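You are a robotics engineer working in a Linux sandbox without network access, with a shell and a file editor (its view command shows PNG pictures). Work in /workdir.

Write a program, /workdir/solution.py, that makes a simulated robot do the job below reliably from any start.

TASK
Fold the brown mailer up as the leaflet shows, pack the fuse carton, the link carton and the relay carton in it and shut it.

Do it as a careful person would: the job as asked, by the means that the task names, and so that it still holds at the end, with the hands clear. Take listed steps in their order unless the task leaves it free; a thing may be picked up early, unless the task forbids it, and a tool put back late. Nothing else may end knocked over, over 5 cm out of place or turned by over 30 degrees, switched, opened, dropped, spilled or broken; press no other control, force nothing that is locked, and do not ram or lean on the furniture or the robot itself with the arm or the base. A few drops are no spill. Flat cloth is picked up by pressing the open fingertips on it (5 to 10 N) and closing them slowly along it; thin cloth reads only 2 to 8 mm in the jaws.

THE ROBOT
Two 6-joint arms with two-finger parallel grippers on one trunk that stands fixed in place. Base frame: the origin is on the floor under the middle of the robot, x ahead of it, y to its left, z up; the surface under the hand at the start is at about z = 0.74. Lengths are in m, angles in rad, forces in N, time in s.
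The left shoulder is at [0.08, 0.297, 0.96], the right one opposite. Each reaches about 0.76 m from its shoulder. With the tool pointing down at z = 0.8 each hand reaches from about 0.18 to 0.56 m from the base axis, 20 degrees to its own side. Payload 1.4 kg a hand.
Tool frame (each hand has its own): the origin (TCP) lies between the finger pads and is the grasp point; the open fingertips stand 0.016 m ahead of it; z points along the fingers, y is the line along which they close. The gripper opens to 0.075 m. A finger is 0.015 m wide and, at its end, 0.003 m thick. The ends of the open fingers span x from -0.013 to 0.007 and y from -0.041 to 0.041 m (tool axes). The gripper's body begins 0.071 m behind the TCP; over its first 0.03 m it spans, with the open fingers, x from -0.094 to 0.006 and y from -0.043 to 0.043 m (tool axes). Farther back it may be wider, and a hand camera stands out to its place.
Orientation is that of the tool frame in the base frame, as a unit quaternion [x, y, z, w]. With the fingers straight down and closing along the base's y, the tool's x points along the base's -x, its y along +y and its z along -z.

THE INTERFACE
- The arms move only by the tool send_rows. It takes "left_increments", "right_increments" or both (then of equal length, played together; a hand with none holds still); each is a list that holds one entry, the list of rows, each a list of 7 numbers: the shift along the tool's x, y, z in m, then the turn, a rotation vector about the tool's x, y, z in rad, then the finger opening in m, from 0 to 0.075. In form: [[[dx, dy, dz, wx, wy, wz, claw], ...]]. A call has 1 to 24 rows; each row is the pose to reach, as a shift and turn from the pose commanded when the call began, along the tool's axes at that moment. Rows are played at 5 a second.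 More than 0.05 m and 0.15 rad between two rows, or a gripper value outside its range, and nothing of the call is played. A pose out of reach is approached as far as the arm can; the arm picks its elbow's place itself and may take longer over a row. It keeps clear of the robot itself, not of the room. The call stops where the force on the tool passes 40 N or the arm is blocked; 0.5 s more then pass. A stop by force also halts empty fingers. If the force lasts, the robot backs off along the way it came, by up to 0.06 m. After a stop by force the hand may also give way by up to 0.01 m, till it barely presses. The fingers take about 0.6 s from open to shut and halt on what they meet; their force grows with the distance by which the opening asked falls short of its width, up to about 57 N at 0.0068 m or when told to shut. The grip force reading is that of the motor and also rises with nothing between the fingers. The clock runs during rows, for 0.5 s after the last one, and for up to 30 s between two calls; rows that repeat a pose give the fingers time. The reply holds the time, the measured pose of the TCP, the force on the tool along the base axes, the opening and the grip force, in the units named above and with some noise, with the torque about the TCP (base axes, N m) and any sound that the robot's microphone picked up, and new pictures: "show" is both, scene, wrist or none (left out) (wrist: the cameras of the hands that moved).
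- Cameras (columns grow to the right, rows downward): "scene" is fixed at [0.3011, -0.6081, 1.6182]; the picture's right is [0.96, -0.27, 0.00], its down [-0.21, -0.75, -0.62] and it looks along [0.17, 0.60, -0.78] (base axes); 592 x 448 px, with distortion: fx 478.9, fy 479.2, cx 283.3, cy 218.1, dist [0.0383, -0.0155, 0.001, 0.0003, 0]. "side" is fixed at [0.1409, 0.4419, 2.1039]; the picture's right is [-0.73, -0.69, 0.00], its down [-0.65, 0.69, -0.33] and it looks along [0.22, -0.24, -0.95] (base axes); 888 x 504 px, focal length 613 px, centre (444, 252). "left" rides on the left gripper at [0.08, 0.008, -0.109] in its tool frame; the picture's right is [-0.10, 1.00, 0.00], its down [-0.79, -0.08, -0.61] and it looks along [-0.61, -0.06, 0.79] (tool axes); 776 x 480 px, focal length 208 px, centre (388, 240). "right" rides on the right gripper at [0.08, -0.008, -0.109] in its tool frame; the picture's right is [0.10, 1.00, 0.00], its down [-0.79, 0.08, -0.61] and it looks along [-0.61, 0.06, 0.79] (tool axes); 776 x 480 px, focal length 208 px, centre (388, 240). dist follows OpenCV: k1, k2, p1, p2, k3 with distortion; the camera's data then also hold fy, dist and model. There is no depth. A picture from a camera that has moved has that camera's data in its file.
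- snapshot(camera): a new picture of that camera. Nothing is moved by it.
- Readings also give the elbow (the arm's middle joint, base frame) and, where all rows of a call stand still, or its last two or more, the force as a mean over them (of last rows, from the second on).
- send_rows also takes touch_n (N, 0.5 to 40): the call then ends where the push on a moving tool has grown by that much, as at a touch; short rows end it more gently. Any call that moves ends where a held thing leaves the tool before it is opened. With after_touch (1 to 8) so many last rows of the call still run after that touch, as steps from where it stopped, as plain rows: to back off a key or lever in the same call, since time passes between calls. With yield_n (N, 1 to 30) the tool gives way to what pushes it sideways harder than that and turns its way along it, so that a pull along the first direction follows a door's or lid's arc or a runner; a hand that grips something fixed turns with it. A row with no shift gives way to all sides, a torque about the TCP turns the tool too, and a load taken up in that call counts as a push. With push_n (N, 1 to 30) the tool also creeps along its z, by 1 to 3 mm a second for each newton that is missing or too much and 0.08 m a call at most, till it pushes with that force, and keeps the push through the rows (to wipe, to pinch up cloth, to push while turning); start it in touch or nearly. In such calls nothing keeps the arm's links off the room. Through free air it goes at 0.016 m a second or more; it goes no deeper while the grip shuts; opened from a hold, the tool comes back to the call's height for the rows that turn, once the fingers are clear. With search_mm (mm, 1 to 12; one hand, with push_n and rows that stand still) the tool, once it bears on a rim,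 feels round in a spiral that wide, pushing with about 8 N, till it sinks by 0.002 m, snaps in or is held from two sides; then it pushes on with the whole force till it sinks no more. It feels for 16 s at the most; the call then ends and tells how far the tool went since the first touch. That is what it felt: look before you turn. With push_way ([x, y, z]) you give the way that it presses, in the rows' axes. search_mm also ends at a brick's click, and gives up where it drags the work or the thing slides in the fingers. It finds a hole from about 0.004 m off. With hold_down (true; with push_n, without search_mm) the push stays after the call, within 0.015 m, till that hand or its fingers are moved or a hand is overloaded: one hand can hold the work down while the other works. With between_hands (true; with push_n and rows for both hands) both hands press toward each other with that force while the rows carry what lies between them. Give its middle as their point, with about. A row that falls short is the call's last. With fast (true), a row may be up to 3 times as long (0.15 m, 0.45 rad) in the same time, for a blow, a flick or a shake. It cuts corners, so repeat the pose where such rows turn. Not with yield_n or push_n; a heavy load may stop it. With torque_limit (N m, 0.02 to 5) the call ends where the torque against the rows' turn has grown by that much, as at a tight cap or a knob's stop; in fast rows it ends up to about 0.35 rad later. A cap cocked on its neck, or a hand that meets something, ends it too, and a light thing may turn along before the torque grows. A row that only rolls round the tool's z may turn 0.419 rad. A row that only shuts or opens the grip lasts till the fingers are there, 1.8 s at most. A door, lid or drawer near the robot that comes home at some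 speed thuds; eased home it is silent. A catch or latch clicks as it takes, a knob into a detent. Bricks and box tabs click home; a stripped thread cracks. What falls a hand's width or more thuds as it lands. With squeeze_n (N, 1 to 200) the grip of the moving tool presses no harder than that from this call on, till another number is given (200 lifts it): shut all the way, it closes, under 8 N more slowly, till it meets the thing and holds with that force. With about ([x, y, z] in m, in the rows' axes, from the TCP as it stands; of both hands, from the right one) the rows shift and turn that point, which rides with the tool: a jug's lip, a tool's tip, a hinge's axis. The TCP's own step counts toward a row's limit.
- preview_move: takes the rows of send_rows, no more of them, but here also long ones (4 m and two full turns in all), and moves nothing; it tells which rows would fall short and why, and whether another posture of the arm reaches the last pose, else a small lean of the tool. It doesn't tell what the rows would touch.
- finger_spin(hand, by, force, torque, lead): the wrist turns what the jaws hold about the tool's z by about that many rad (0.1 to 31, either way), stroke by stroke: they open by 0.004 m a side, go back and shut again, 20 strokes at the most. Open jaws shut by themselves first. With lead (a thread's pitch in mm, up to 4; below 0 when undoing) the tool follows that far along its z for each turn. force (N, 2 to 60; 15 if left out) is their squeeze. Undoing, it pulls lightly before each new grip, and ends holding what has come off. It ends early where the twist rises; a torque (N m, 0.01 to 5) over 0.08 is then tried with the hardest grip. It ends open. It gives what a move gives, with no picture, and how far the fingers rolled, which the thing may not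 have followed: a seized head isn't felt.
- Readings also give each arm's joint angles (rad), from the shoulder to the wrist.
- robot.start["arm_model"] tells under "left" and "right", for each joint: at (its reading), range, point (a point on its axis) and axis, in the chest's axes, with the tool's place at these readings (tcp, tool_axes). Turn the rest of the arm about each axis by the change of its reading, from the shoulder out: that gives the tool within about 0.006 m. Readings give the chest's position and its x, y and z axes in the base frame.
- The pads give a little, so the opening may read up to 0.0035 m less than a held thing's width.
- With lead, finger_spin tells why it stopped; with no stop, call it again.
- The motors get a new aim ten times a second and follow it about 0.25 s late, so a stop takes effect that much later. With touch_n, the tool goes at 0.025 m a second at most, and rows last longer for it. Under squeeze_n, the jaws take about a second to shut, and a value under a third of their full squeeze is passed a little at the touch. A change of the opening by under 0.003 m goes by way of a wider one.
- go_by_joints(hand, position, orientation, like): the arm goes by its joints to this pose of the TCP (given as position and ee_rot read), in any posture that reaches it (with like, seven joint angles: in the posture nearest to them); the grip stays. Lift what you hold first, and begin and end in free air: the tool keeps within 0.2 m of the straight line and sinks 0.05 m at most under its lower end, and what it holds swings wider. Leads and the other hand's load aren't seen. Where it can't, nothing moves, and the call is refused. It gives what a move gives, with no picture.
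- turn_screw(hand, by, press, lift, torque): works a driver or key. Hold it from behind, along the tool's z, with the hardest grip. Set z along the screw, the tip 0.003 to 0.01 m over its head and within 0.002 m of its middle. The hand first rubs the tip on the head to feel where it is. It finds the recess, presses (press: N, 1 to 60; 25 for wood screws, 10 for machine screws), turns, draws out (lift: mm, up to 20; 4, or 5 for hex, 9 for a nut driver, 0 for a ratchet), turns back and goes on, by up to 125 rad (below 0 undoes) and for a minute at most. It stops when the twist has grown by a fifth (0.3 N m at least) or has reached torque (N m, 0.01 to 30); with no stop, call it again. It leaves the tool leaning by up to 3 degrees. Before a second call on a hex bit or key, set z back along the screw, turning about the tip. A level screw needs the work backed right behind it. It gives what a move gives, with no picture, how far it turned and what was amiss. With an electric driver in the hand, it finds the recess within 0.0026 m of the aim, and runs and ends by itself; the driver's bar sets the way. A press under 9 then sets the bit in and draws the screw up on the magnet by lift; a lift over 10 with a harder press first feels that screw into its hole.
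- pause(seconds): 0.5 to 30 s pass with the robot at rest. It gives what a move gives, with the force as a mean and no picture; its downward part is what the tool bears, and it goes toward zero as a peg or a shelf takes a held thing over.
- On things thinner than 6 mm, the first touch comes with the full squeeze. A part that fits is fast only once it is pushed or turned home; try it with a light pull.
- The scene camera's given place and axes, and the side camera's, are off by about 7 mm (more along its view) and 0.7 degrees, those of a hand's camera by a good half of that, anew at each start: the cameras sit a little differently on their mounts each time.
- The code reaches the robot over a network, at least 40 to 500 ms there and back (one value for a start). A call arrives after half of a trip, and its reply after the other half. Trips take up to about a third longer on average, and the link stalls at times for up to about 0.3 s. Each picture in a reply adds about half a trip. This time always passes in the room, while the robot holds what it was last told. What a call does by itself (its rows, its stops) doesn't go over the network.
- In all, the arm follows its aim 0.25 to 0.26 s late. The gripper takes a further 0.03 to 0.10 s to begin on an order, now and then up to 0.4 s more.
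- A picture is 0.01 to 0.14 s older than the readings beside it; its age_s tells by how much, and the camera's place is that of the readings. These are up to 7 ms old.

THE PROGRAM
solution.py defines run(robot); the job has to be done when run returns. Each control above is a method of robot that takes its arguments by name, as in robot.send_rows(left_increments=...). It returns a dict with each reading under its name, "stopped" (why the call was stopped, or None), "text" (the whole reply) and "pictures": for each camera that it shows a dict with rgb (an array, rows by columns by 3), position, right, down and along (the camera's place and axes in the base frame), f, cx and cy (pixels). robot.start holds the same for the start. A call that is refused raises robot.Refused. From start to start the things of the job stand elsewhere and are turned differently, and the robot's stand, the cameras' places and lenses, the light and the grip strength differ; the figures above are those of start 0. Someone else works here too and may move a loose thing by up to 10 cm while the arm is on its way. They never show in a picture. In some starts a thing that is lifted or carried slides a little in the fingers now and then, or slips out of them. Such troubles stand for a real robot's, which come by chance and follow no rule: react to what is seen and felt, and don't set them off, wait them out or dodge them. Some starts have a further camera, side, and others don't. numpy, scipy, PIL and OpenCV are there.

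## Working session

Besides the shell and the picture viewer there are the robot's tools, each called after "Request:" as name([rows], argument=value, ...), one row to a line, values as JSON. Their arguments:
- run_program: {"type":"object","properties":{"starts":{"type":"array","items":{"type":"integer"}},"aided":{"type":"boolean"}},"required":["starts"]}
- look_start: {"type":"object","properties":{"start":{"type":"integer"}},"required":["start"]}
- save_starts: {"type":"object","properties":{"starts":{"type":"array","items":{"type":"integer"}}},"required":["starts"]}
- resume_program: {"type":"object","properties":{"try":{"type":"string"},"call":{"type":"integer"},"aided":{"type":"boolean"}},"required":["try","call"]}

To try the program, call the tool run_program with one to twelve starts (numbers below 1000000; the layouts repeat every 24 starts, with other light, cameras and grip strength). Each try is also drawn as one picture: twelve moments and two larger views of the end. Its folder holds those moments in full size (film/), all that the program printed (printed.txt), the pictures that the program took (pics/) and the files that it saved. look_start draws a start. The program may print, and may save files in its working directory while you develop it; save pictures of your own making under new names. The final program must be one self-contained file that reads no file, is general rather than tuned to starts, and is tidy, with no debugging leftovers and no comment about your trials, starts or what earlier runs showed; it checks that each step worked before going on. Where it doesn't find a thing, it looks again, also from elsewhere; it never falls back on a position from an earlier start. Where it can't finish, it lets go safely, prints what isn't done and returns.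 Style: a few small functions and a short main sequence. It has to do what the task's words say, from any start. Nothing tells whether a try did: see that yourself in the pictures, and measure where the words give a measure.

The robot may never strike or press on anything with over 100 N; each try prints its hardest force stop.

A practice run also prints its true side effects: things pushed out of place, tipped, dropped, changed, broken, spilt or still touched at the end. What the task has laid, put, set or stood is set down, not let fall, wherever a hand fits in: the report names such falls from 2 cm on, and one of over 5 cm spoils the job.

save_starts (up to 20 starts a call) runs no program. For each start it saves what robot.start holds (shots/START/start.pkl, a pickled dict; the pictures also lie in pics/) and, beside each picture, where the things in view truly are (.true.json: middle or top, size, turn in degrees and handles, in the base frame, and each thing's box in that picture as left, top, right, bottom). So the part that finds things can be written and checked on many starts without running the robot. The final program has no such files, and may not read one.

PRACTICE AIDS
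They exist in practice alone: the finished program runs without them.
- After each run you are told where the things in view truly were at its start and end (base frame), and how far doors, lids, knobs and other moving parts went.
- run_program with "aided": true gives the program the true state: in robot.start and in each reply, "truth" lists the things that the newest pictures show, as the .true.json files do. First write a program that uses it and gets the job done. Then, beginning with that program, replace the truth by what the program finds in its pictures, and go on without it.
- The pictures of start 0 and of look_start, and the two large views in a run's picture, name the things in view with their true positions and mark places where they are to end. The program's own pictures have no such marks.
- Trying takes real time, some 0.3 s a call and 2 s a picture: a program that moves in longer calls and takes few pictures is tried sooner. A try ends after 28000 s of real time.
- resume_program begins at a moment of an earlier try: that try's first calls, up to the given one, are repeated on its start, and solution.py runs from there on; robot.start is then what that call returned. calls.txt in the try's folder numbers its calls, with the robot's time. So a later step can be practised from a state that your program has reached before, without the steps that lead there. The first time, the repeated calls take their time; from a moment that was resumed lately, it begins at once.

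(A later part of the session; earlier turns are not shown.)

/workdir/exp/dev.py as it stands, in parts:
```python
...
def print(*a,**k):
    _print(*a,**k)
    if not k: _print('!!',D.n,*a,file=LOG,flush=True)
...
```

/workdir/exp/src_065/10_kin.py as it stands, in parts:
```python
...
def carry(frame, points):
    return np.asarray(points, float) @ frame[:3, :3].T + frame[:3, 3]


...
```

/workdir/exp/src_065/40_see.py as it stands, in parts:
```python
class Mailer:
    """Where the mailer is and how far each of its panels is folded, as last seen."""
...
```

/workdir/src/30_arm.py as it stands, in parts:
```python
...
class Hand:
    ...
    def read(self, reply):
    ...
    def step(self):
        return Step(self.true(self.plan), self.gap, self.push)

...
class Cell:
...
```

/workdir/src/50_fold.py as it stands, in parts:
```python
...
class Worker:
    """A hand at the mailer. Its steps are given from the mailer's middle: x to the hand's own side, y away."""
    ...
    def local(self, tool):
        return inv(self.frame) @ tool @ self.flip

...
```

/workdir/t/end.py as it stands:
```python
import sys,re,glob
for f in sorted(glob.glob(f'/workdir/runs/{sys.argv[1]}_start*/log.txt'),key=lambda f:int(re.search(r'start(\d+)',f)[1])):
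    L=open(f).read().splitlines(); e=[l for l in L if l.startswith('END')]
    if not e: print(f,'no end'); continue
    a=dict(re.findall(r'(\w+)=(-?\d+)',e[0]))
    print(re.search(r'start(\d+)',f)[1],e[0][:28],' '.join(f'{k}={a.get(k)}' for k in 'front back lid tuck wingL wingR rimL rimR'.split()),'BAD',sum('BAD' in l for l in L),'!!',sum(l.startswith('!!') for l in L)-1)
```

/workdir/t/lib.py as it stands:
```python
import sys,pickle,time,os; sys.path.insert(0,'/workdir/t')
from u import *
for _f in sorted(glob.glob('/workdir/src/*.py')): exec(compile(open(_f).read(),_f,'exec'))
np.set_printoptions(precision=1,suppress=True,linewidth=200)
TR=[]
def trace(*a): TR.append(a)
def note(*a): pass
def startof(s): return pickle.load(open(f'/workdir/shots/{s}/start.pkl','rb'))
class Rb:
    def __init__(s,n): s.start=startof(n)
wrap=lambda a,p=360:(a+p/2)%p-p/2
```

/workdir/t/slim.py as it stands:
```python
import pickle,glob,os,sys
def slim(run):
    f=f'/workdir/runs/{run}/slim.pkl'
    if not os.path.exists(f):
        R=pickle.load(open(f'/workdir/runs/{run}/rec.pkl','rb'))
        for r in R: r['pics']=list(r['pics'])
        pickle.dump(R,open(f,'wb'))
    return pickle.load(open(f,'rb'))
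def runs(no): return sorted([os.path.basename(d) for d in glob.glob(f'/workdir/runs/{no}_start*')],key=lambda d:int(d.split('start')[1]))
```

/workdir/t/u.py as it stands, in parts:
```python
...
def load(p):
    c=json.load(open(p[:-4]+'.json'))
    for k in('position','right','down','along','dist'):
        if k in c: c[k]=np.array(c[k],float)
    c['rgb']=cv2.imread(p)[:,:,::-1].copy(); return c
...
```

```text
truly, at the end (base frame, m): brown mailer middle [0.415, 0.005, 0.741], turned -90.0 degrees; fuse carton middle [0.417, 0.054, 0.757], turned 179.0 degrees; brown mailer inside top [0.419, 0.005, 0.743], turned -90.0 degrees; link carton middle [0.412, -0.042, 0.755], turned -179.0 degrees; relay carton middle [0.418, 0.009, 0.758], turned 180.0 degrees; brown mailer left wall top middle [0.415, 0.105, 0.805], turned to 80.6 degrees (shut 90.0, open 0.0); brown mailer right wall top middle [0.415, -0.096, 0.805], turned to 85.1 degrees (shut 90.0, open 0.0); brown mailer left front ear middle [0.38, 0.105, 0.773], turned to 89.5 degrees (shut 90.0, open 0.0); brown mailer right front ear middle [0.38, -0.095, 0.773], turned to 89.6 degrees (shut 90.0, open 0.0); brown mailer left outer wall middle [0.415, 0.108, 0.773], turned to 89.6 degrees (shut 90.0, open 0.0); brown mailer right outer wall middle [0.415, -0.099, 0.773], turned to 89.6 degrees (shut 90.0, open 0.0); brown mailer left inner wall middle [0.415, 0.101, 0.775], turned to 98.6 degrees (shut 90.0, open 0.0); brown mailer right inner wall middle [0.415, -0.092, 0.774], turned to 94.2 degrees (shut 90.0, open 0.0); brown mailer left lid wing middle [0.415, 0.094, 0.779], turned to 97.3 degrees (shut 90.0, open 0.0); brown mailer right lid wing middle [0.415, -0.084, 0.779], turned to 97.4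 degrees (shut 90.0, open 0.0); brown mailer left back ear middle [0.447, 0.105, 0.771], turned to 89.5 degrees (shut 90.0, open 0.0)
truly, parts that move: brown mailer left lid wing turns from 90 (shut) to 0 (open) degrees: 0 at the start, 0 to 163.4 on the way, 97.3 at the end; brown mailer right lid wing turns from 90 (shut) to 0 (open) degrees: 0 at the start, 0 to 163.5 on the way, 97.4 at the end; brown mailer left back ear turns from 90 (shut) to 0 (open) degrees: 0 at the start, -3.1 to 145.4 on the way, 89.5 at the end; brown mailer tuck flap turns from 90 (shut) to 0 (open) degrees: -0 at the start, -31.8 to 114.4 on the way, 88.5 at the end; brown mailer lid turns from 90 (shut) to 0 (open) degrees: -0 at the start, -20.4 to 91.7 on the way, 91 at the end; brown mailer right back ear turns from 90 (shut) to 0 (open) degrees: 0 at the start, -1.2 to 143.2 on the way, 90 at the end; brown mailer back wall turns from 90 (shut) to 0 (open) degrees: -0 at the start, -0 to 136.6 on the way, 91.2 at the end; brown mailer left wall top turns from 90 (shut) to 0 (open) degrees: 0 at the start, -0.2 to 89.7 on the way, 80.6 at the end
park: the fuse carton is not in the fingers
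fold_wing: the wing has sprung back
The mailer is folded, packed and shut.

start 30: the program ran to its end; ended at 1112 s after 580 calls; force stops 0; side effects: none; picture: runs/066_start30/film.png
truly, at the start (base frame, m): brown mailer middle [0.479, 0.099, 0.741], turned -147.0 degrees; fuse carton middle [0.374, 0.313, 0.754], turned -170.0 degrees; brown mailer inside top [0.481, 0.095, 0.743], turned -147.0 degrees; link carton middle [0.296, -0.139, 0.752], turned 170.0 degrees; relay carton middle [0.62, 0.388, 0.755], turned -73.0 degrees; brown mailer right inner wall middle [0.309, -0.014, 0.741], turned to 0.0 degrees (shut 90.0, open 0.0); brown mailer right wall top middle [0.337, 0.005, 0.741], turned to 0.0 degrees (shut 90.0, open 0.0); brown mailer right outer wall middle [0.366, 0.024, 0.741], turned to -0.0 degrees (shut 90.0, open 0.0); brown mailer front wall middle [0.429, 0.174, 0.741], turned to 0.0 degrees (shut 90.0, open 0.0); brown mailer right front ear middle [0.324, 0.104, 0.741], turned to -0.0 degrees (shut 90.0, open 0.0); brown mailer right back ear middle [0.423, -0.045, 0.741], turned to 0.0 degrees (shut 90.0, open 0.0); brown mailer left front ear middle [0.535, 0.243, 0.741], turned to -0.0 degrees (shut 90.0, open 0.0); brown mailer right lid wing middle [0.482, -0.115, 0.741], turned to 0.0 degrees (shut 90.0, open 0.0); brown mailer left outer wall middle [0.591, 0.173, 0.741], turned to -0.0 degrees (shut 90.0, open 0.0); brown mailer back wall middle [0.529, 0.023, 0.741], turned to -0.0 degrees (shut 90.0, open 0.0); brown mailer left wall top middle [0.62, 0.193, 0.741], turned to 0.0 degrees (shut 90.0, open 0.0)
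truly, at the end (base frame, m): brown mailer middle [0.415, 0.009, 0.741], turned -88.0 degrees; fuse carton middle [0.414, 0.062, 0.757], turned 180.0 degrees; brown mailer inside top [0.419, 0.009, 0.743], turned -88.0 degrees; link carton middle [0.42, -0.037, 0.755], turned -178.0 degrees; relay carton middle [0.419, 0.015, 0.758], turned 3.0 degrees; brown mailer left lid wing middle [0.458, 0.125, 0.862], turned to 22.2 degrees (shut 90.0, open 0.0); brown mailer left wall top middle [0.411, 0.109, 0.804], turned to 93.8 degrees (shut 90.0, open 0.0); brown mailer right wall top middle [0.419, -0.091, 0.805], turned to 82.8 degrees (shut 90.0, open 0.0); brown mailer right lid wing middle [0.452, -0.079, 0.862], turned to 96.7 degrees (shut 90.0, open 0.0); brown mailer left front ear middle [0.379, 0.108, 0.771], turned to 89.5 degrees (shut 90.0, open 0.0); brown mailer right front ear middle [0.387, -0.092, 0.771], turned to 89.5 degrees (shut 90.0, open 0.0); brown mailer left outer wall middle [0.411, 0.113, 0.773], turned to 89.6 degrees (shut 90.0, open 0.0); brown mailer right outer wall middle [0.419, -0.094, 0.773], turned to 89.6 degrees (shut 90.0, open 0.0); brown mailer left inner wall middle [0.411, 0.106, 0.773], turned to 85.5 degrees (shut 90.0, open 0.0); brown mailer right inner wall middle [0.419, -0.087, 0.774], turned to 96.5 degrees (shut 90.0, open 0.0); brown mailer left back ear middle [0.443, 0.111, 0.771], turned to 89.5 degrees (shut 90.0, open 0.0)
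truly, parts that move: brown mailer right inner wall turns from 90 (shut) to 0 (open) degrees: 0 at the start, -0.1 to 109.1 on the way, 96.5 at the end; brown mailer right wall top turns from 90 (shut) to 0 (open) degrees: 0 at the start, -0.1 to 93.8 on the way, 82.8 at the end; brown mailer right outer wall turns from 90 (shut) to 0 (open) degrees: -0 at the start, -0 to 90.4 on the way, 89.6 at the end; brown mailer front wall turns from 90 (shut) to 0 (open) degrees: 0 at the start, 0 to 139 on the way, 91.2 at the end; brown mailer right front ear turns from 90 (shut) to 0 (open) degrees: -0 at the start, -6.4 to 153.2 on the way, 89.5 at the end; brown mailer right back ear turns from 90 (shut) to 0 (open) degrees: 0 at the start, -2.3 to 147.2 on the way, 89.5 at the end; brown mailer left front ear turns from 90 (shut) to 0 (open) degrees: -0 at the start, -6.4 to 153.6 on the way, 89.5 at the end; brown mailer right lid wing turns from 90 (shut) to 0 (open) degrees: 0 at the start, -0.1 to 162.3 on the way, 96.7 at the end
fold_wing: the wing has sprung back
fold_wing: the mailer's outline is not found in the pictures
fold_wing: the mailer's outline is not found in the pictures
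fold_wing: the mailer's outline is not found in the pictures
Stopped, as fold_wing keeps going wrong. Not done: shutting the mailer.

start 31: the program ran to its end; ended at 1330 s after 622 calls; force stops 1, the hardest at 40 N; side effects: none; picture: runs/066_start31/film.png
truly, at the start (base frame, m): brown mailer middle [0.374, -0.05, 0.741], turned -87.0 degrees; fuse carton middle [0.298, 0.295, 0.754], turned -63.0 degrees; brown mailer inside top [0.378, -0.05, 0.743], turned -87.0 degrees; link carton middle [0.342, -0.398, 0.752], turned 152.0 degrees; relay carton middle [0.579, 0.19, 0.755], turned 87.0 degrees; brown mailer left wall top middle [0.366, 0.119, 0.741], turned to 0.0 degrees (shut 90.0, open 0.0); brown mailer left inner wall middle [0.364, 0.154, 0.741], turned to 0.0 degrees (shut 90.0, open 0.0); brown mailer left front ear middle [0.279, 0.071, 0.741], turned to -0.0 degrees (shut 90.0, open 0.0); brown mailer left outer wall middle [0.368, 0.085, 0.741], turned to -0.0 degrees (shut 90.0, open 0.0); brown mailer right front ear middle [0.292, -0.181, 0.741], turned to -0.0 degrees (shut 90.0, open 0.0); brown mailer right outer wall middle [0.381, -0.185, 0.741], turned to -0.0 degrees (shut 90.0, open 0.0); brown mailer right wall top middle [0.383, -0.22, 0.741], turned to 0.0 degrees (shut 90.0, open 0.0); brown mailer front wall middle [0.284, -0.055, 0.741], turned to 0.0 degrees (shut 90.0, open 0.0); brown mailer left back ear middle [0.457, 0.08, 0.741], turned to 0.0 degrees (shut 90.0, open 0.0); brown mailer right inner wall middle [0.385, -0.254, 0.741], turned to 0.0 degrees (shut 90.0, open 0.0); brown mailer right back ear middle [0.47, -0.172, 0.741], turned to 0.0 degrees (shut 90.0, open 0.0)
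truly, at the end (base frame, m): brown mailer middle [0.419, 0.015, 0.741], turned -86.0 degrees; fuse carton middle [0.419, 0.066, 0.757], turned 4.0 degrees; brown mailer inside top [0.423, 0.016, 0.743], turned -86.0 degrees; link carton middle [0.423, -0.033, 0.755], turned -176.0 degrees; relay carton middle [0.422, 0.018, 0.758], turned 4.0 degrees; brown mailer left wall top middle [0.411, 0.115, 0.805], turned to 79.8 degrees (shut 90.0, open 0.0); brown mailer left front ear middle [0.378, 0.113, 0.772], turned to 89.5 degrees (shut 90.0, open 0.0); brown mailer left outer wall middle [0.411, 0.119, 0.773], turned to 89.6 degrees (shut 90.0, open 0.0); brown mailer left inner wall middle [0.412, 0.112, 0.775], turned to 99.4 degrees (shut 90.0, open 0.0); brown mailer right wall top middle [0.427, -0.084, 0.805], turned to 89.8 degrees (shut 90.0, open 0.0); brown mailer left lid wing middle [0.413, 0.104, 0.779], turned to 98.5 degrees (shut 90.0, open 0.0); brown mailer right front ear middle [0.394, -0.087, 0.772], turned to 89.7 degrees (shut 90.0, open 0.0); brown mailer left back ear middle [0.443, 0.118, 0.771], turned to 89.5 degrees (shut 90.0, open 0.0); brown mailer right outer wall middle [0.427, -0.088, 0.773], turned to 89.6 degrees (shut 90.0, open 0.0); brown mailer right inner wall middle [0.427, -0.081, 0.774], turned to 89.6 degrees (shut 90.0, open 0.0); brown mailer right lid wing middle [0.427, -0.073, 0.779], turned to 97.0 degrees (shut 90.0, open 0.0)
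truly, parts that move: brown mailer left wall top turns from 90 (shut) to 0 (open) degrees: 0 at the start, -0.1 to 89.1 on the way, 79.8 at the end; brown mailer left inner wall turns from 90 (shut) to 0 (open) degrees: 0 at the start, 0 to 109.8 on the way, 99.4 at the end; brown mailer left front ear turns from 90 (shut) to 0 (open) degrees: -0 at the start, -2.9 to 153.1 on the way, 89.5 at the end; brown mailer left outer wall turns from 90 (shut) to 0 (open) degrees: -0 at the start, -0.1 to 90.6 on the way, 89.6 at the end; brown mailer right front ear turns from 90 (shut) to 0 (open) degrees: -0 at the start, -2.9 to 155.6 on the way, 89.7 at the end; brown mailer right outer wall turns from 90 (shut) to 0 (open) degrees: -0 at the start, -0.1 to 90.4 on the way, 89.6 at the end; brown mailer right wall top turns from 90 (shut) to 0 (open) degrees: 0 at the start, 0 to 98.1 on the way, 89.8 at the end; brown mailer front wall turns from 90 (shut) to 0 (open) degrees: 0 at the start, 0 to 136.6 on the way, 89.1 at the end
fold_wing: the wing has sprung back
The mailer is folded, packed and shut.

start 32: the program ran to its end; ended at 1407 s after 634 calls; force stops 0; side effects: none; picture: runs/066_start32/film.png
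truly, at the start (base frame, m): brown mailer middle [0.417, -0.091, 0.741], turned -111.0 degrees; fuse carton middle [0.49, 0.317, 0.754], turned 81.0 degrees; brown mailer inside top [0.421, -0.093, 0.743], turned -111.0 degrees; link carton middle [0.429, -0.424, 0.752], turned 53.0 degrees; relay carton middle [0.385, 0.239, 0.755], turned -139.0 degrees; brown mailer left front ear middle [0.38, 0.059, 0.741], turned to -0.0 degrees (shut 90.0, open 0.0); brown mailer front wall middle [0.333, -0.059, 0.741], turned to 0.0 degrees (shut 90.0, open 0.0); brown mailer right front ear middle [0.288, -0.176, 0.741], turned to -0.0 degrees (shut 90.0, open 0.0); brown mailer right outer wall middle [0.368, -0.217, 0.741], turned to -0.0 degrees (shut 90.0, open 0.0); brown mailer right wall top middle [0.355, -0.25, 0.741], turned to 0.0 degrees (shut 90.0, open 0.0); brown mailer right inner wall middle [0.343, -0.282, 0.741], turned to 0.0 degrees (shut 90.0, open 0.0); brown mailer left outer wall middle [0.466, 0.034, 0.741], turned to -0.0 degrees (shut 90.0, open 0.0); brown mailer left wall top middle [0.479, 0.067, 0.741], turned to 0.0 degrees (shut 90.0, open 0.0); brown mailer left inner wall middle [0.491, 0.099, 0.741], turned to 0.0 degrees (shut 90.0, open 0.0); brown mailer right back ear middle [0.454, -0.241, 0.741], turned to 0.0 degrees (shut 90.0, open 0.0); brown mailer back wall middle [0.501, -0.124, 0.741], turned to -0.0 degrees (shut 90.0, open 0.0)
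truly, at the end (base frame, m): brown mailer middle [0.418, 0.007, 0.741], turned -85.0 degrees; fuse carton middle [0.412, 0.057, 0.757], turned 6.0 degrees; link carton middle [0.421, -0.039, 0.755], turned 6.0 degrees; relay carton middle [0.418, 0.011, 0.758], turned -173.0 degrees; brown mailer left wall top middle [0.409, 0.107, 0.804], turned to 93.1 degrees (shut 90.0, open 0.0); brown mailer left front ear middle [0.376, 0.104, 0.772], turned to 89.5 degrees (shut 90.0, open 0.0); brown mailer right wall top middle [0.426, -0.093, 0.805], turned to 81.4 degrees (shut 90.0, open 0.0); brown mailer left outer wall middle [0.408, 0.11, 0.773], turned to 89.6 degrees (shut 90.0, open 0.0); brown mailer right front ear middle [0.393, -0.096, 0.772], turned to 89.6 degrees (shut 90.0, open 0.0); brown mailer left inner wall middle [0.409, 0.103, 0.773], turned to 86.2 degrees (shut 90.0, open 0.0); brown mailer left lid wing middle [0.41, 0.095, 0.779], turned to 98.3 degrees (shut 90.0, open 0.0); brown mailer right outer wall middle [0.427, -0.096, 0.773], turned to 89.6 degrees (shut 90.0, open 0.0); brown mailer left back ear middle [0.441, 0.109, 0.771], turned to 89.5 degrees (shut 90.0, open 0.0); brown mailer right inner wall middle [0.426, -0.089, 0.775], turned to 97.8 degrees (shut 90.0, open 0.0); brown mailer right lid wing middle [0.426, -0.083, 0.779], turned to 94.6 degrees (shut 90.0, open 0.0); brown mailer right back ear middle [0.458, -0.09, 0.771], turned to 89.5 degrees (shut 90.0, open 0.0)
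truly, parts that move: brown mailer left front ear turns from 90 (shut) to 0 (open) degrees: -0 at the start, -4.7 to 152.8 on the way, 89.5 at the end; brown mailer front wall turns from 90 (shut) to 0 (open) degrees: 0 at the start, 0 to 137.9 on the way, 89.2 at the end; brown mailer right front ear turns from 90 (shut) to 0 (open) degrees: -0 at the start, -4.7 to 153.4 on the way, 89.6 at the end; brown mailer right outer wall turns from 90 (shut) to 0 (open) degrees: -0 at the start, -0 to 90.5 on the way, 89.6 at the end; brown mailer right wall top turns from 90 (shut) to 0 (open) degrees: 0 at the start, -0.1 to 91.6 on the way, 81.4 at the end; brown mailer right inner wall turns from 90 (shut) to 0 (open) degrees: 0 at the start, -0.1 to 105.6 on the way, 97.8 at the end; brown mailer left outer wall turns from 90 (shut) to 0 (open) degrees: -0 at the start, -0 to 90.4 on the way, 89.6 at the end; brown mailer left wall top turns from 90 (shut) to 0 (open) degrees: 0 at the start, -0.1 to 98.7 on the way, 93.1 at the end
fold_wing: the wing has sprung back
fold_wing: the mailer's outline is not found in the pictures
The mailer is folded, packed and shut.

start 33: the program ran to its end; ended at 1270 s after 647 calls; force stops 0; side effects: none; picture: runs/066_start33/film.png
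truly, at the start (base frame, m): brown mailer middle [0.512, -0.004, 0.741], turned 155.0 degrees; fuse carton middle [0.562, 0.26, 0.754], turned -122.0 degrees; brown mailer inside top [0.51, -0.007, 0.743], turned 155.0 degrees; link carton middle [0.574, -0.313, 0.752], turned 36.0 degrees; relay carton middle [0.39, 0.201, 0.755], turned 35.0 degrees; brown mailer right lid wing middle [0.331, -0.118, 0.741], turned to 0.0 degrees (shut 90.0, open 0.0); brown mailer right back ear middle [0.36, -0.031, 0.741], turned to 0.0 degrees (shut 90.0, open 0.0); brown mailer lid middle [0.436, -0.166, 0.741], turned to -0.0 degrees (shut 90.0, open 0.0); brown mailer back wall middle [0.473, -0.086, 0.741], turned to -0.0 degrees (shut 90.0, open 0.0); brown mailer tuck flap middle [0.4, -0.243, 0.741], turned to -0.0 degrees (shut 90.0, open 0.0); brown mailer right outer wall middle [0.389, 0.054, 0.741], turned to -0.0 degrees (shut 90.0, open 0.0); brown mailer right wall top middle [0.358, 0.068, 0.741], turned to -0.0 degrees (shut 90.0, open 0.0); brown mailer right inner wall middle [0.327, 0.083, 0.741], turned to -0.0 degrees (shut 90.0, open 0.0); brown mailer left lid wing middle [0.54, -0.216, 0.741], turned to 0.0 degrees (shut 90.0, open 0.0); brown mailer right front ear middle [0.435, 0.131, 0.741], turned to -0.0 degrees (shut 90.0, open 0.0); brown mailer left back ear middle [0.588, -0.138, 0.741], turned to 0.0 degrees (shut 90.0, open 0.0)
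truly, at the end (base frame, m): brown mailer middle [0.419, -0.001, 0.741], turned -90.0 degrees; fuse carton middle [0.417, 0.053, 0.757], turned 177.0 degrees; link carton middle [0.418, -0.047, 0.755], turned 1.0 degrees; relay carton middle [0.417, 0.006, 0.758], turned 0.0 degrees; brown mailer right wall top middle [0.418, -0.101, 0.805], turned to 81.7 degrees (shut 90.0, open 0.0); brown mailer left wall top middle [0.419, 0.099, 0.805], turned to 81.6 degrees (shut 90.0, open 0.0); brown mailer left front ear middle [0.386, 0.099, 0.772], turned to 89.5 degrees (shut 90.0, open 0.0); brown mailer right front ear middle [0.385, -0.101, 0.772], turned to 89.6 degrees (shut 90.0, open 0.0); brown mailer right outer wall middle [0.418, -0.105, 0.773], turned to 89.6 degrees (shut 90.0, open 0.0); brown mailer left outer wall middle [0.419, 0.102, 0.773], turned to 89.6 degrees (shut 90.0, open 0.0); brown mailer right inner wall middle [0.418, -0.098, 0.774], turned to 97.6 degrees (shut 90.0, open 0.0); brown mailer left inner wall middle [0.419, 0.095, 0.774], turned to 97.6 degrees (shut 90.0, open 0.0); brown mailer right lid wing middle [0.418, -0.09, 0.779], turned to 98.3 degrees (shut 90.0, open 0.0); brown mailer left lid wing middle [0.42, 0.087, 0.779], turned to 99.2 degrees (shut 90.0, open 0.0); brown mailer left back ear middle [0.451, 0.099, 0.771], turned to 89.5 degrees (shut 90.0, open 0.0); brown mailer front wall middle [0.359, -0.001, 0.773], turned to 89.1 degrees (shut 90.0, open 0.0)
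truly, parts that move: brown mailer right lid wing turns from 90 (shut) to 0 (open) degrees: 0 at the start, 0 to 165.2 on the way, 98.3 at the end; brown mailer right back ear turns from 90 (shut) to 0 (open) degrees: 0 at the start, -3.3 to 143.6 on the way, 89.5 at the end; brown mailer lid turns from 90 (shut) to 0 (open) degrees: -0 at the start, -20.2 to 91.4 on the way, 91.1 at the end; brown mailer back wall turns from 90 (shut) to 0 (open) degrees: -0 at the start, -0.1 to 136.7 on the way, 91.2 at the end; brown mailer tuck flap turns from 90 (shut) to 0 (open) degrees: -0 at the start, -31.3 to 113.2 on the way, 88.5 at the end; brown mailer right outer wall turns from 90 (shut) to 0 (open) degrees: -0 at the start, -0.7 to 90.5 on the way, 89.6 at the end; brown mailer right wall top turns from 90 (shut) to 0 (open) degrees: -0 at the start, -0 to 90.2 on the way, 81.7 at the end; brown mailer right inner wall turns from 90 (shut) to 0 (open) degrees: -0 at the start, -0 to 104.6 on the way, 97.6 at the end
pack: stopped in row 4 (right hand): the held thing left the tool; the commanded pose is now the measured one
fold_wing: the wing has sprung back
The mailer is folded, packed and shut.

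start 34: the program ran to its end; ended at 1171 s after 639 calls; force stops 0; side effects: none; picture: runs/066_start34/film.png
truly, at the start (base frame, m): brown mailer middle [0.446, -0.085, 0.741], turned -64.0 degrees; fuse carton middle [0.38, 0.196, 0.754], turned 23.0 degrees; brown mailer inside top [0.449, -0.084, 0.743], turned -64.0 degrees; link carton middle [0.479, -0.504, 0.752], turned -21.0 degrees; relay carton middle [0.515, 0.193, 0.755], turned -168.0 degrees; brown mailer left inner wall middle [0.358, 0.099, 0.741], turned to 0.0 degrees (shut 90.0, open 0.0); brown mailer left wall top middle [0.373, 0.068, 0.741], turned to 0.0 degrees (shut 90.0, open 0.0); brown mailer front wall middle [0.364, -0.124, 0.741], turned to 0.0 degrees (shut 90.0, open 0.0); brown mailer left outer wall middle [0.388, 0.036, 0.741], turned to -0.0 degrees (shut 90.0, open 0.0); brown mailer left front ear middle [0.311, -0.01, 0.741], turned to -0.0 degrees (shut 90.0, open 0.0); brown mailer right front ear middle [0.42, -0.238, 0.741], turned to -0.0 degrees (shut 90.0, open 0.0); brown mailer left back ear middle [0.472, 0.067, 0.741], turned to 0.0 degrees (shut 90.0, open 0.0); brown mailer right outer wall middle [0.504, -0.207, 0.741], turned to -0.0 degrees (shut 90.0, open 0.0); brown mailer right wall top middle [0.519, -0.239, 0.741], turned to 0.0 degrees (shut 90.0, open 0.0); brown mailer right inner wall middle [0.534, -0.27, 0.741], turned to 0.0 degrees (shut 90.0, open 0.0); brown mailer back wall middle [0.528, -0.046, 0.741], turned to -0.0 degrees (shut 90.0, open 0.0)
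truly, at the end (base frame, m): brown mailer middle [0.413, 0.006, 0.741], turned -88.0 degrees; brown mailer inside top [0.417, 0.006, 0.743], turned -88.0 degrees; link carton middle [0.416, -0.042, 0.755], turned 2.0 degrees; relay carton middle [0.415, 0.01, 0.758], turned -177.0 degrees; brown mailer left wall top middle [0.409, 0.106, 0.805], turned to 82.7 degrees (shut 90.0, open 0.0); brown mailer right wall top middle [0.416, -0.095, 0.804], turned to 90.6 degrees (shut 90.0, open 0.0); brown mailer left front ear middle [0.377, 0.104, 0.771], turned to 89.5 degrees (shut 90.0, open 0.0); brown mailer left outer wall middle [0.409, 0.109, 0.773], turned to 89.6 degrees (shut 90.0, open 0.0); brown mailer left inner wall middle [0.409, 0.102, 0.774], turned to 96.6 degrees (shut 90.0, open 0.0); brown mailer left lid wing middle [0.411, 0.095, 0.779], turned to 96.7 degrees (shut 90.0, open 0.0); brown mailer right outer wall middle [0.416, -0.098, 0.773], turned to 89.6 degrees (shut 90.0, open 0.0); brown mailer left back ear middle [0.442, 0.107, 0.772], turned to 89.5 degrees (shut 90.0, open 0.0); brown mailer right inner wall middle [0.416, -0.091, 0.773], turned to 88.8 degrees (shut 90.0, open 0.0); brown mailer right lid wing middle [0.418, -0.083, 0.779], turned to 98.5 degrees (shut 90.0, open 0.0); brown mailer right back ear middle [0.449, -0.093, 0.772], turned to 89.5 degrees (shut 90.0, open 0.0); brown mailer lid middle [0.414, 0.006, 0.802], turned to 92.3 degrees (shut 90.0, open 0.0)
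truly, parts that move: brown mailer left inner wall turns from 90 (shut) to 0 (open) degrees: 0 at the start, 0 to 103.8 on the way, 96.6 at the end; brown mailer left wall top turns from 90 (shut) to 0 (open) degrees: 0 at the start, 0 to 92.2 on the way, 82.7 at the end; brown mailer front wall turns from 90 (shut) to 0 (open) degrees: 0 at the start, 0 to 139.1 on the way, 90.7 at the end; brown mailer left outer wall turns from 90 (shut) to 0 (open) degrees: -0 at the start, -1.9 to 90.4 on the way, 89.6 at the end; brown mailer left front ear turns from 90 (shut) to 0 (open) degrees: -0 at the start, -6.5 to 151.2 on the way, 89.5 at the end; brown mailer right front ear turns from 90 (shut) to 0 (open) degrees: -0 at the start, -6.5 to 152.7 on the way, 89.5 at the end; brown mailer left back ear turns from 90 (shut) to 0 (open) degrees: 0 at the start, -2.5 to 144.4 on the way, 89.5 at the end; brown mailer right outer wall turns from 90 (shut) to 0 (open) degrees: -0 at the start, -0.1 to 90.4 on the way, 89.6 at the end
pack: the link carton is not in the fingers
fold_wing: the wing has sprung back
The mailer is folded, packed and shut.

start 35: the program ran to its end; ended at 1033 s after 571 calls; force stops 0; side effects: none; picture: runs/066_start35/film.png
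truly, at the start (base frame, m): brown mailer middle [0.48, 0.016, 0.741], turned 171.0 degrees; fuse carton middle [0.378, 0.247, 0.754], turned 160.0 degrees; brown mailer inside top [0.48, 0.012, 0.743], turned 171.0 degrees; link carton middle [0.46, -0.346, 0.752], turned -41.0 degrees; relay carton middle [0.434, 0.36, 0.755], turned -155.0 degrees; brown mailer right front ear middle [0.37, 0.124, 0.741], turned to -0.0 degrees (shut 90.0, open 0.0); brown mailer right outer wall middle [0.347, 0.037, 0.741], turned to -0.0 degrees (shut 90.0, open 0.0); brown mailer right wall top middle [0.313, 0.043, 0.741], turned to -0.0 degrees (shut 90.0, open 0.0); brown mailer right inner wall middle [0.279, 0.049, 0.741], turned to -0.0 degrees (shut 90.0, open 0.0); brown mailer front wall middle [0.495, 0.105, 0.741], turned to 0.0 degrees (shut 90.0, open 0.0); brown mailer right back ear middle [0.341, -0.052, 0.741], turned to 0.0 degrees (shut 90.0, open 0.0); brown mailer right lid wing middle [0.338, -0.143, 0.741], turned to 0.0 degrees (shut 90.0, open 0.0); brown mailer back wall middle [0.466, -0.074, 0.741], turned to -0.0 degrees (shut 90.0, open 0.0); brown mailer lid middle [0.452, -0.161, 0.741], turned to -0.0 degrees (shut 90.0, open 0.0); brown mailer left front ear middle [0.619, 0.084, 0.741], turned to -0.0 degrees (shut 90.0, open 0.0); brown mailer tuck flap middle [0.438, -0.245, 0.741], turned to -0.0 degrees (shut 90.0, open 0.0)
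truly, at the end (base frame, m): brown mailer middle [0.428, -0.001, 0.741], turned -91.0 degrees; fuse carton middle [0.429, 0.052, 0.757], turned 178.0 degrees; brown mailer inside top [0.432, -0.001, 0.743], turned -91.0 degrees; link carton middle [0.428, -0.047, 0.755], turned 0.0 degrees; relay carton middle [0.43, 0.005, 0.758], turned 179.0 degrees; brown mailer left lid wing middle [0.492, 0.114, 0.863], turned to 0.1 degrees (shut 90.0, open 0.0); brown mailer right wall top middle [0.426, -0.101, 0.805], turned to 80.1 degrees (shut 90.0, open 0.0); brown mailer left wall top middle [0.429, 0.099, 0.805], turned to 86.3 degrees (shut 90.0, open 0.0); brown mailer right lid wing middle [0.467, -0.09, 0.864], turned to 97.8 degrees (shut 90.0, open 0.0); brown mailer left front ear middle [0.396, 0.099, 0.772], turned to 89.5 degrees (shut 90.0, open 0.0); brown mailer right outer wall middle [0.426, -0.105, 0.773], turned to 89.6 degrees (shut 90.0, open 0.0); brown mailer left outer wall middle [0.429, 0.102, 0.773], turned to 89.6 degrees (shut 90.0, open 0.0); brown mailer right inner wall middle [0.426, -0.097, 0.775], turned to 99.2 degrees (shut 90.0, open 0.0); brown mailer left inner wall middle [0.429, 0.095, 0.774], turned to 93.0 degrees (shut 90.0, open 0.0); brown mailer right back ear middle [0.46, -0.102, 0.772], turned to 89.5 degrees (shut 90.0, open 0.0); brown mailer left back ear middle [0.462, 0.099, 0.772], turned to 89.5 degrees (shut 90.0, open 0.0)
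truly, parts that move: brown mailer right front ear turns from 90 (shut) to 0 (open) degrees: -0 at the start, -1.1 to 153 on the way, 89.5 at the end; brown mailer right outer wall turns from 90 (shut) to 0 (open) degrees: -0 at the start, -0.1 to 90.4 on the way, 89.6 at the end; brown mailer right wall top turns from 90 (shut) to 0 (open) degrees: -0 at the start, -0.1 to 90.3 on the way, 80.1 at the end; brown mailer right inner wall turns from 90 (shut) to 0 (open) degrees: -0 at the start, -0.1 to 110.8 on the way, 99.2 at the end; brown mailer front wall turns from 90 (shut) to 0 (open) degrees: 0 at the start, 0 to 137.7 on the way, 89.8 at the end; brown mailer right back ear turns from 90 (shut) to 0 (open) degrees: 0 at the start, -4.4 to 144.1 on the way, 89.5 at the end; brown mailer right lid wing turns from 90 (shut) to 0 (open) degrees: 0 at the start, 0 to 164.3 on the way, 97.8 at the end; brown mailer back wall turns from 90 (shut) to 0 (open) degrees: -0 at the start, -0.2 to 137.5 on the way, 88.8 at the end
fold_wing: the wing has sprung back
fold_wing: the mailer's outline is not found in the pictures
fold_wing: the mailer's outline is not found in the pictures
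fold_wing: the mailer's outline is not found in the pictures
fold_wing: the mailer's outline is not found in the pictures
Stopped, as fold_wing keeps going wrong. Not done: shutting the mailer.
```

```bash
cd /workdir; cp -r src exp/src_066; python3 t/end.py 066; for s in 28 29 30 31 32 33 34 35; do echo "--- $s"; grep -A60 -m1 "== fold_wing" runs/066_start$s/log.txt | grep -E "BAD|!!|twisted|over|outline" | cut -c1-130 | head -9; done; python3 t/mk2.py 066
```

```text
24 END 447 642s real 934s (384, front=0 back=0 lid=-0 tuck=-0 wingL=0 wingR=0 rimL=0 rimR=-0 BAD 0 !! 4
25 END 605 1277s real 2598s (41 front=89 back=91 lid=91 tuck=89 wingL=93 wingR=98 rimL=80 rimR=91 BAD 0 !! 0
26 END 555 1142s real 2311s (42 front=89 back=91 lid=91 tuck=89 wingL=97 wingR=98 rimL=80 rimR=89 BAD 0 !! 0
27 END 591 1109s real 2243s (42 front=89 back=91 lid=91 tuck=88 wingL=97 wingR=98 rimL=80 rimR=90 BAD 1 !! 0
28 END 634 1197s real 2517s (41 front=89 back=91 lid=91 tuck=89 wingL=95 wingR=95 rimL=89 rimR=82 BAD 0 !! 1
29 END 662 1240s real 2548s (41 front=86 back=91 lid=91 tuck=88 wingL=97 wingR=97 rimL=81 rimR=85 BAD 0 !! 2
30 END 580 1112s real 2138s (41 front=91 back=91 lid=0 tuck=-4 wingL=22 wingR=97 rimL=94 rimR=83 BAD 0 !! 4
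31 END 622 1328s real 2643s (41 front=89 back=91 lid=91 tuck=88 wingL=98 wingR=97 rimL=80 rimR=90 BAD 1 !! 1
32 END 634 1405s real 2818s (41 front=89 back=91 lid=91 tuck=89 wingL=98 wingR=95 rimL=93 rimR=81 BAD 0 !! 2
33 END 647 1269s real 2485s (41 front=89 back=91 lid=91 tuck=88 wingL=99 wingR=98 rimL=82 rimR=82 BAD 1 !! 2
34 END 639 1171s real 2333s (41 front=91 back=90 lid=92 tuck=87 wingL=97 wingR=98 rimL=83 rimR=91 BAD 0 !! 2
35 END 571 1033s real 2027s (42 front=90 back=89 lid=-2 tuck=-6 wingL=0 wingR=98 rimL=86 rimR=80 BAD 0 !! 5
--- 28
510 942s twisted r e[0 -2 -2] F[-1 5 -2] g2.0 (425, -3, -92, 0) wingR=50
517 966s over r e[2 1 -4] F[2 -1 0] g15.5  wingR=164
539 1003s twisted l e[-1 0 -1] F[1 4 0] g2.2 (423, -2, -91, 1) wingL=50
546 1027s over l e[-9 7 -2] F[-8 3 1] g14.3 (427, -13, -96, 0) lid=7 tuck=-4 wingL=22
!! 552 fold_wing: the wing has sprung back
580 1090s over l e[-2 2 -1] F[-1 -1 0] g15.5  tuck=-2 wingL=164
!! 634 The mailer is folded, packed and shut.
--- 29
538 977s twisted r e[-2 0 1] F[0 1 1] g2.1  wingR=50
545 1000s over r e[8 7 -1] F[8 4 0] g14.3 (427, 8, -85, 0) wingR=23 tuck=-4 lid=7 front=91
!! 551 fold_wing: the wing has sprung back
579 1065s over r e[2 0 0] F[1 2 1] g15.2  wingR=164 tuck=-2
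601 1105s twisted l e[0 0 -2] F[1 4 0] g2.1 (416, 0, -90, 0) wingL=50
608 1129s over l e[-3 0 -4] F[-1 1 0] g15.3 (418, -3, -91, 0) wingL=163
!! 662 The mailer is folded, packed and shut.
--- 30
491 945s twisted r e[-1 -2 0] F[-1 0 3] g2.1  wingR=49
498 969s over r e[4 1 -2] F[2 1 0] g15.3  wingR=162 lid=2
520 1008s twisted l e[1 0 0] F[0 5 0] g2.2 (418, 12, -88, 1) front=91 wingL=50
527 1032s over l e[-8 7 -3] F[-8 3 2] g14.5 (423, 1, -93, 0) lid=7 tuck=-4 wingL=23
!! 533 fold_wing: the wing has sprung back
549    look 379 1.34 [-6.  1. -0.] lid+6  the mailer's outline is not found in the pictures
!! 549 fold_wing: the mailer's outline is not found in the pictures
562    look 370 1.53 [-6. -0. -1.] lid+6  the mailer's outline is not found in the pictures
!! 562 fold_wing: the mailer's outline is not found in the pictures
--- 31
498 1043s twisted r e[-1 -1 -1] F[-1 1 0] g2.1 (435, 9, -91, 0) wingR=49
505 1068s over r e[3 2 -3] F[2 4 -1] g15.0  lid=3 wingR=163
527 1112s twisted l e[0 0 -1] F[1 4 -1] g1.8 (431, 10, -90, 0) front=90 wingL=50
534 1137s over l e[-8 7 -4] F[-6 2 0] g14.6 (436, 0, -94, 0) wingL=23 lid=6 tuck=-4
!! 540 fold_wing: the wing has sprung back
568 1208s over l e[-2 1 -3] F[-1 2 0] g14.8  wingL=165 tuck=-3
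!! 622 The mailer is folded, packed and shut.
--- 32
496 1089s twisted r e[0 -2 -2] F[-1 4 0] g2.1 (423, 5, -90, 0) wingR=50
503 1114s over r e[3 1 -4] F[1 3 -1] g15.4 (424, 5, -89, 0) wingR=164
525 1159s twisted l e[0 1 1] F[2 4 1] g2.1 (422, 6, -89, 0) wingL=50
532 1184s over l e[-8 7 -1] F[-8 4 0] g14.2 (428, -4, -93, 0) wingL=23 lid=7 tuck=-4
!! 538 fold_wing: the wing has sprung back
554    look 242 1.24 [-5. -1.  1.] lid+5  the mailer's outline is not found in the pictures
!! 554 fold_wing: the mailer's outline is not found in the pictures
579 1279s over l e[-2 1 -2] F[-2 0 -1] g14.9 (421, 5, -87, 0) wingL=165 lid=-1 tuck=-2
!! 634 The mailer is folded, packed and shut.
--- 33
522 996s twisted r e[0 1 1] F[-2 4 0] g2.1 (429, -8, -93, 0) wingR=50
529 1020s over r e[1 -2 -1] F[1 1 0] g15.1 (429, -7, -93, 0) wingR=165 lid=-1
548    look 614 0.59 [ 6. -3.  0.]  BAD 
551 1062s twisted l e[0 1 1] F[0 5 -1] g2.1 (427, -7, -93, 1) lid=2 wingL=50 front=91
558 1086s over l e[-10 10 -3] F[-10  2  0] g15.0 (432, -18, -98, 0) lid=9 tuck=-6 wingL=23
!! 564 fold_wing: the wing has sprung back
592 1152s over l e[-1 -1 -1] F[-1 2 0] g14.6  lid=-2 back=90 tuck=-5 wingL=166 rimL=81
!! 647 The mailer is folded, packed and shut.
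--- 34
514 919s twisted r e[1 -1 -2] F[-1 4 -2] g2.0 (428, 0, -91, 0) wingR=50
521 942s over r e[10 7 -3] F[8 3 1] g15.3 (433, 9, -87, 0) lid=6 tuck=-4 wingR=23
!! 527 fold_wing: the wing has sprung back
555 1004s over r e[3 1 -3] F[2 0 -2] g14.9  tuck=-2 wingR=165
577 1041s twisted l e[1 0 0] F[1 5 0] g2.4 (419, 2, -92, 0) wingL=50
584 1064s over l e[-3 0 0] F[-1 -1 0] g15.6 (420, 2, -92, 0) wingL=164 lid=-0 tuck=-0
!! 639 The mailer is folded, packed and shut.
--- 35
474 871s twisted r e[-1 1 0] F[-2 6 0] g2.0 (430, -3, -91, 0) wingR=50
481 894s over r e[9 7 -5] F[7 3 1] g14.5 (435, 6, -86, 0) wingR=23 lid=8 tuck=-8
!! 487 fold_wing: the wing has sprung back
515 955s over r e[2 0 -2] F[1 -2 -1] g14.9 (428, -1, -91, 0) wingR=164 lid=-2 tuck=-6
527    look 348 1.21 [-3.  0. -1.]   the mailer's outline is not found in the pictures
!! 527 fold_wing: the mailer's outline is not found in the pictures
540    look 363 1.23 [-4.  0. -1.]   the mailer's outline is not found in the pictures
!! 540 fold_wing: the mailer's outline is not found in the pictures
553    look 362 1.24 [-4. -1. -1.]   the mailer's outline is not found in the pictures
066_start24 39; 066_start25 44; 066_start26 41; 066_start27 44; 066_start28 48; 066_start29 48; 066_start30 45; 066_start31 48; 066_start32 50; 066_start33 50; 066_start34 49; 066_start35 45; 
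```

```bash
cd /workdir; for s in 24 25 26 27 28 29 30 31 32 33 34 35; do echo -n "$s: "; grep " drag " runs/066_start$s/log.txt | head -11 | sed -E 's/.*drag ([0-9]+) aimed \[ *([0-9-]+)\. +([0-9-]+)\.\] ([0-9-]+) .*g-?0\.[0-9] (\(([0-9-]+), ([0-9-]+), ([0-9-]+))?.*/\1>\6,\7,\8/' | tr '\n' ' '; echo; done
```

```text
24: 12>365,34,-115 6>361,52,-142 9>368,53,-170 8>371,53,-176 8>376,51,179 7>376,51,178 7>377,50,178 7>379,50,176 6>379,49,176 6>379,49,175 6>,, 
25: 12>366,5,-85 7>374,-39,-38 9>384,-52,-8 7>393,-50,0 6>396,-49,2 
26: 12>432,-51,35 6>426,-47,29 
27: 12>453,-25,85 9>430,-35,44 7>425,-38,33 5>423,-40,30 12>417,-42,24 
28: 12>446,19,144 7>438,23,148 6>434,25,150 
29: 12>465,11,76 9>439,-17,41 7>433,-25,32 5>431,-27,29 
30: 12>388,55,-148 9>394,58,-176 6>395,57,179 5>396,56,178 
31: 5>374,-62,-63 6>380,-66,-37 9>388,-55,-9 8>399,-45,1 6>403,-42,4 
32: 12>366,-5,-113 6>371,28,-142 9>381,48,-172 7>388,50,180 6>389,50,178 
33: 11>450,26,154 5>448,27,155 5>444,28,156 12>433,33,159 
34: 12>376,-31,-65 6>385,-52,-34 9>387,-54,-8 8>397,-50,1 5>398,-49,2 
35: 5>466,21,169 12>428,36,166 
```

```bash
cd /workdir; cat > /tmp/a.py <<'E'
exec(open('/workdir/t/lib.py').read()); from slim import *
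np.set_printoptions(precision=0,suppress=True)
for r,a,b,sd in[('066_start28',539,548,-1),('066_start28',575,581,-1),('066_start34',514,523,1),('066_start34',577,585,-1)]:
    R=slim(r); S=pickle.load(open(f'runs/{r}/states.pkl','rb')); c=Cell(type('R',(),{'start':S['start']})); m=Mailer(c); w=Worker(m,sd); print(r)
    for x in R:
        if a<=x['n']<=b and x['call']!='snapshot':
            s=S[x['n']]; vars(w.hand).update(s['h'][w.hand.name]); vars(m).update(s['m']); h=w.hand
            print(x['n'],x['call'][:5],'%.1f'%x['r']['clock'],'lead',carry(w.local(h.at),(0,h.opening/2,16)),'plan',carry(w.local(h.step.pose),(0,h.gap/2,16)),'g%.0f/%.0f'%(h.opening,h.gap),'w%.0f b%.0f l%.0f t%.0f'%tuple(x['A'][k] for k in(('wing',sd),'back','lid','tuck')),'model %.0f %.0f'%(m.angles['back'],m.angles['lid']),x['M'][:3],x['r']['stopped'] or '')
E
python3 /tmp/a.py
```

```text
066_start28
539 send_ 1003.4 lead [111.  39. 134.] plan [111.  40. 135.] g2/0 w50 b86 l-1 t2 model 86 -1 (423, -2, -91) 
540 send_ 1005.2 lead [118.  50. 134.] plan [118.  52. 135.] g2/0 w20 b86 l-1 t2 model 86 -1 (423, -2, -91) 
541 send_ 1008.0 lead [165.  18. 169.] plan [164.  18. 169.] g30/30 w20 b86 l-1 t2 model 86 -1 (423, -2, -91) 
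542 send_ 1010.1 lead [136. 101. 131.] plan [136. 101. 131.] g0/1 w20 b86 l-1 t2 model 86 -1 (423, -2, -91) 
543 send_ 1015.6 lead [ 64.  56. 133.] plan [ 56.  44. 136.] g52/53 w22 b86 l10 t-6 model 86 -1 (426, -11, -95) 
544 send_ 1016.5 lead [ 59.  64. 134.] plan [ 50.  56. 135.] g14/15 w22 b86 l7 t-4 model 86 -1 (427, -12, -96) 
545 pause 1027.1 lead [ 59.  64. 134.] plan [ 50.  56. 135.] g14/15 w22 b86 l7 t-4 model 86 -1 (427, -13, -96) 
547 send_ 1031.2 lead [109.  34. 138.] plan [110.  29. 138.] g68/68 w24 b91 l8 t-4 model 86 -1 (418, -3, -90) 
548 send_ 1033.2 lead [161. -36. 157.] plan [160. -36. 158.] g68/68 w21 b91 l-0 t-4 model 86 -1 (418, -3, -90) 
066_start28
576 send_ 1072.7 lead [135.  94. 135.] plan [136.  93. 135.] g0/1 w21 b91 l-0 t-4 model 86 5 (418, -3, -91) 
577 send_ 1078.2 lead [ 58.  33. 133.] plan [ 56.  36. 134.] g53/53 w145 b91 l-4 t-4 model 86 5 (418, -3, -91) 
578 send_ 1079.1 lead [ 53.  51. 132.] plan [ 50.  48. 134.] g13/15 w167 b91 l0 t-2 model 86 5 (418, -3, -91) 
579 pause 1089.7 lead [ 53.  50. 133.] plan [ 50.  48. 134.] g16/15 w164 b91 l-0 t-2 model 86 5 (418, -3, -91) 
581 send_ 1093.7 lead [108.  22. 134.] plan [110.  21. 133.] g68/68 w95 b88 l-1 t-2 model 86 5 (419, -3, -91) 
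066_start34
514 send_ 919.2 lead [111.  38. 133.] plan [111.  40. 135.] g2/0 w50 b87 l1 t1 model 86 -1 (428, 0, -91) 
515 send_ 920.9 lead [119.  49. 133.] plan [118.  52. 135.] g2/0 w21 b87 l1 t1 model 86 -1 (428, 0, -91) 
516 send_ 923.5 lead [164.  16. 168.] plan [164.  18. 169.] g30/30 w21 b87 l1 t1 model 86 -1 (428, 0, -91) 
517 send_ 925.5 lead [137. 100. 129.] plan [136. 101. 131.] g0/1 w21 b87 l1 t1 model 86 -1 (428, 0, -91) 
518 send_ 930.9 lead [ 66.  53. 132.] plan [ 56.  44. 136.] g53/53 w22 b87 l9 t-7 model 86 -1 (430, 6, -89) 
519 send_ 932.0 lead [ 60.  63. 132.] plan [ 50.  56. 135.] g15/15 w23 b87 l6 t-4 model 86 -1 (433, 9, -87) 
520 pause 942.5 lead [ 60.  63. 132.] plan [ 50.  56. 135.] g15/15 w23 b87 l6 t-4 model 86 -1 (433, 9, -87) 
522 send_ 946.5 lead [111.  34. 138.] plan [110.  29. 138.] g68/68 w25 b91 l7 t-4 model 86 -1 (424, 1, -93) 
523 send_ 948.5 lead [161. -39. 154.] plan [160. -36. 158.] g68/68 w22 b91 l0 t-4 model 86 -1 (424, 1, -93) 
066_start34
577 send_ 1040.8 lead [110.  39. 134.] plan [111.  40. 135.] g2/0 w50 b88 l-1 t-2 model 86 2 (419, 2, -92) 
578 send_ 1042.6 lead [119.  50. 135.] plan [118.  52. 135.] g2/0 w21 b88 l-1 t-2 model 86 2 (419, 2, -92) 
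579 send_ 1045.2 lead [166.  19. 168.] plan [164.  18. 169.] g30/30 w21 b88 l-1 t-2 model 86 2 (419, 2, -92) 
580 send_ 1047.0 lead [136.  97. 132.] plan [136.  97. 133.] g0/1 w21 b88 l-1 t-2 model 86 2 (419, 2, -92) 
581 send_ 1052.4 lead [ 59.  38. 135.] plan [ 56.  40. 135.] g53/53 w149 b88 l-5 t-2 model 86 2 (420, 2, -92) 
582 send_ 1053.3 lead [ 54.  53. 135.] plan [ 50.  52. 135.] g13/15 w167 b88 l-0 t-0 model 86 2 (420, 2, -92) 
583 pause 1063.9 lead [ 53.  52. 135.] plan [ 50.  52. 135.] g16/15 w164 b88 l-0 t-0 model 86 2 (420, 2, -92) 
585 send_ 1067.8 lead [108.  25. 136.] plan [110.  25. 136.] g68/68 w97 b87 l-1 t-0 model 86 2 (420, 2, -92) 
```

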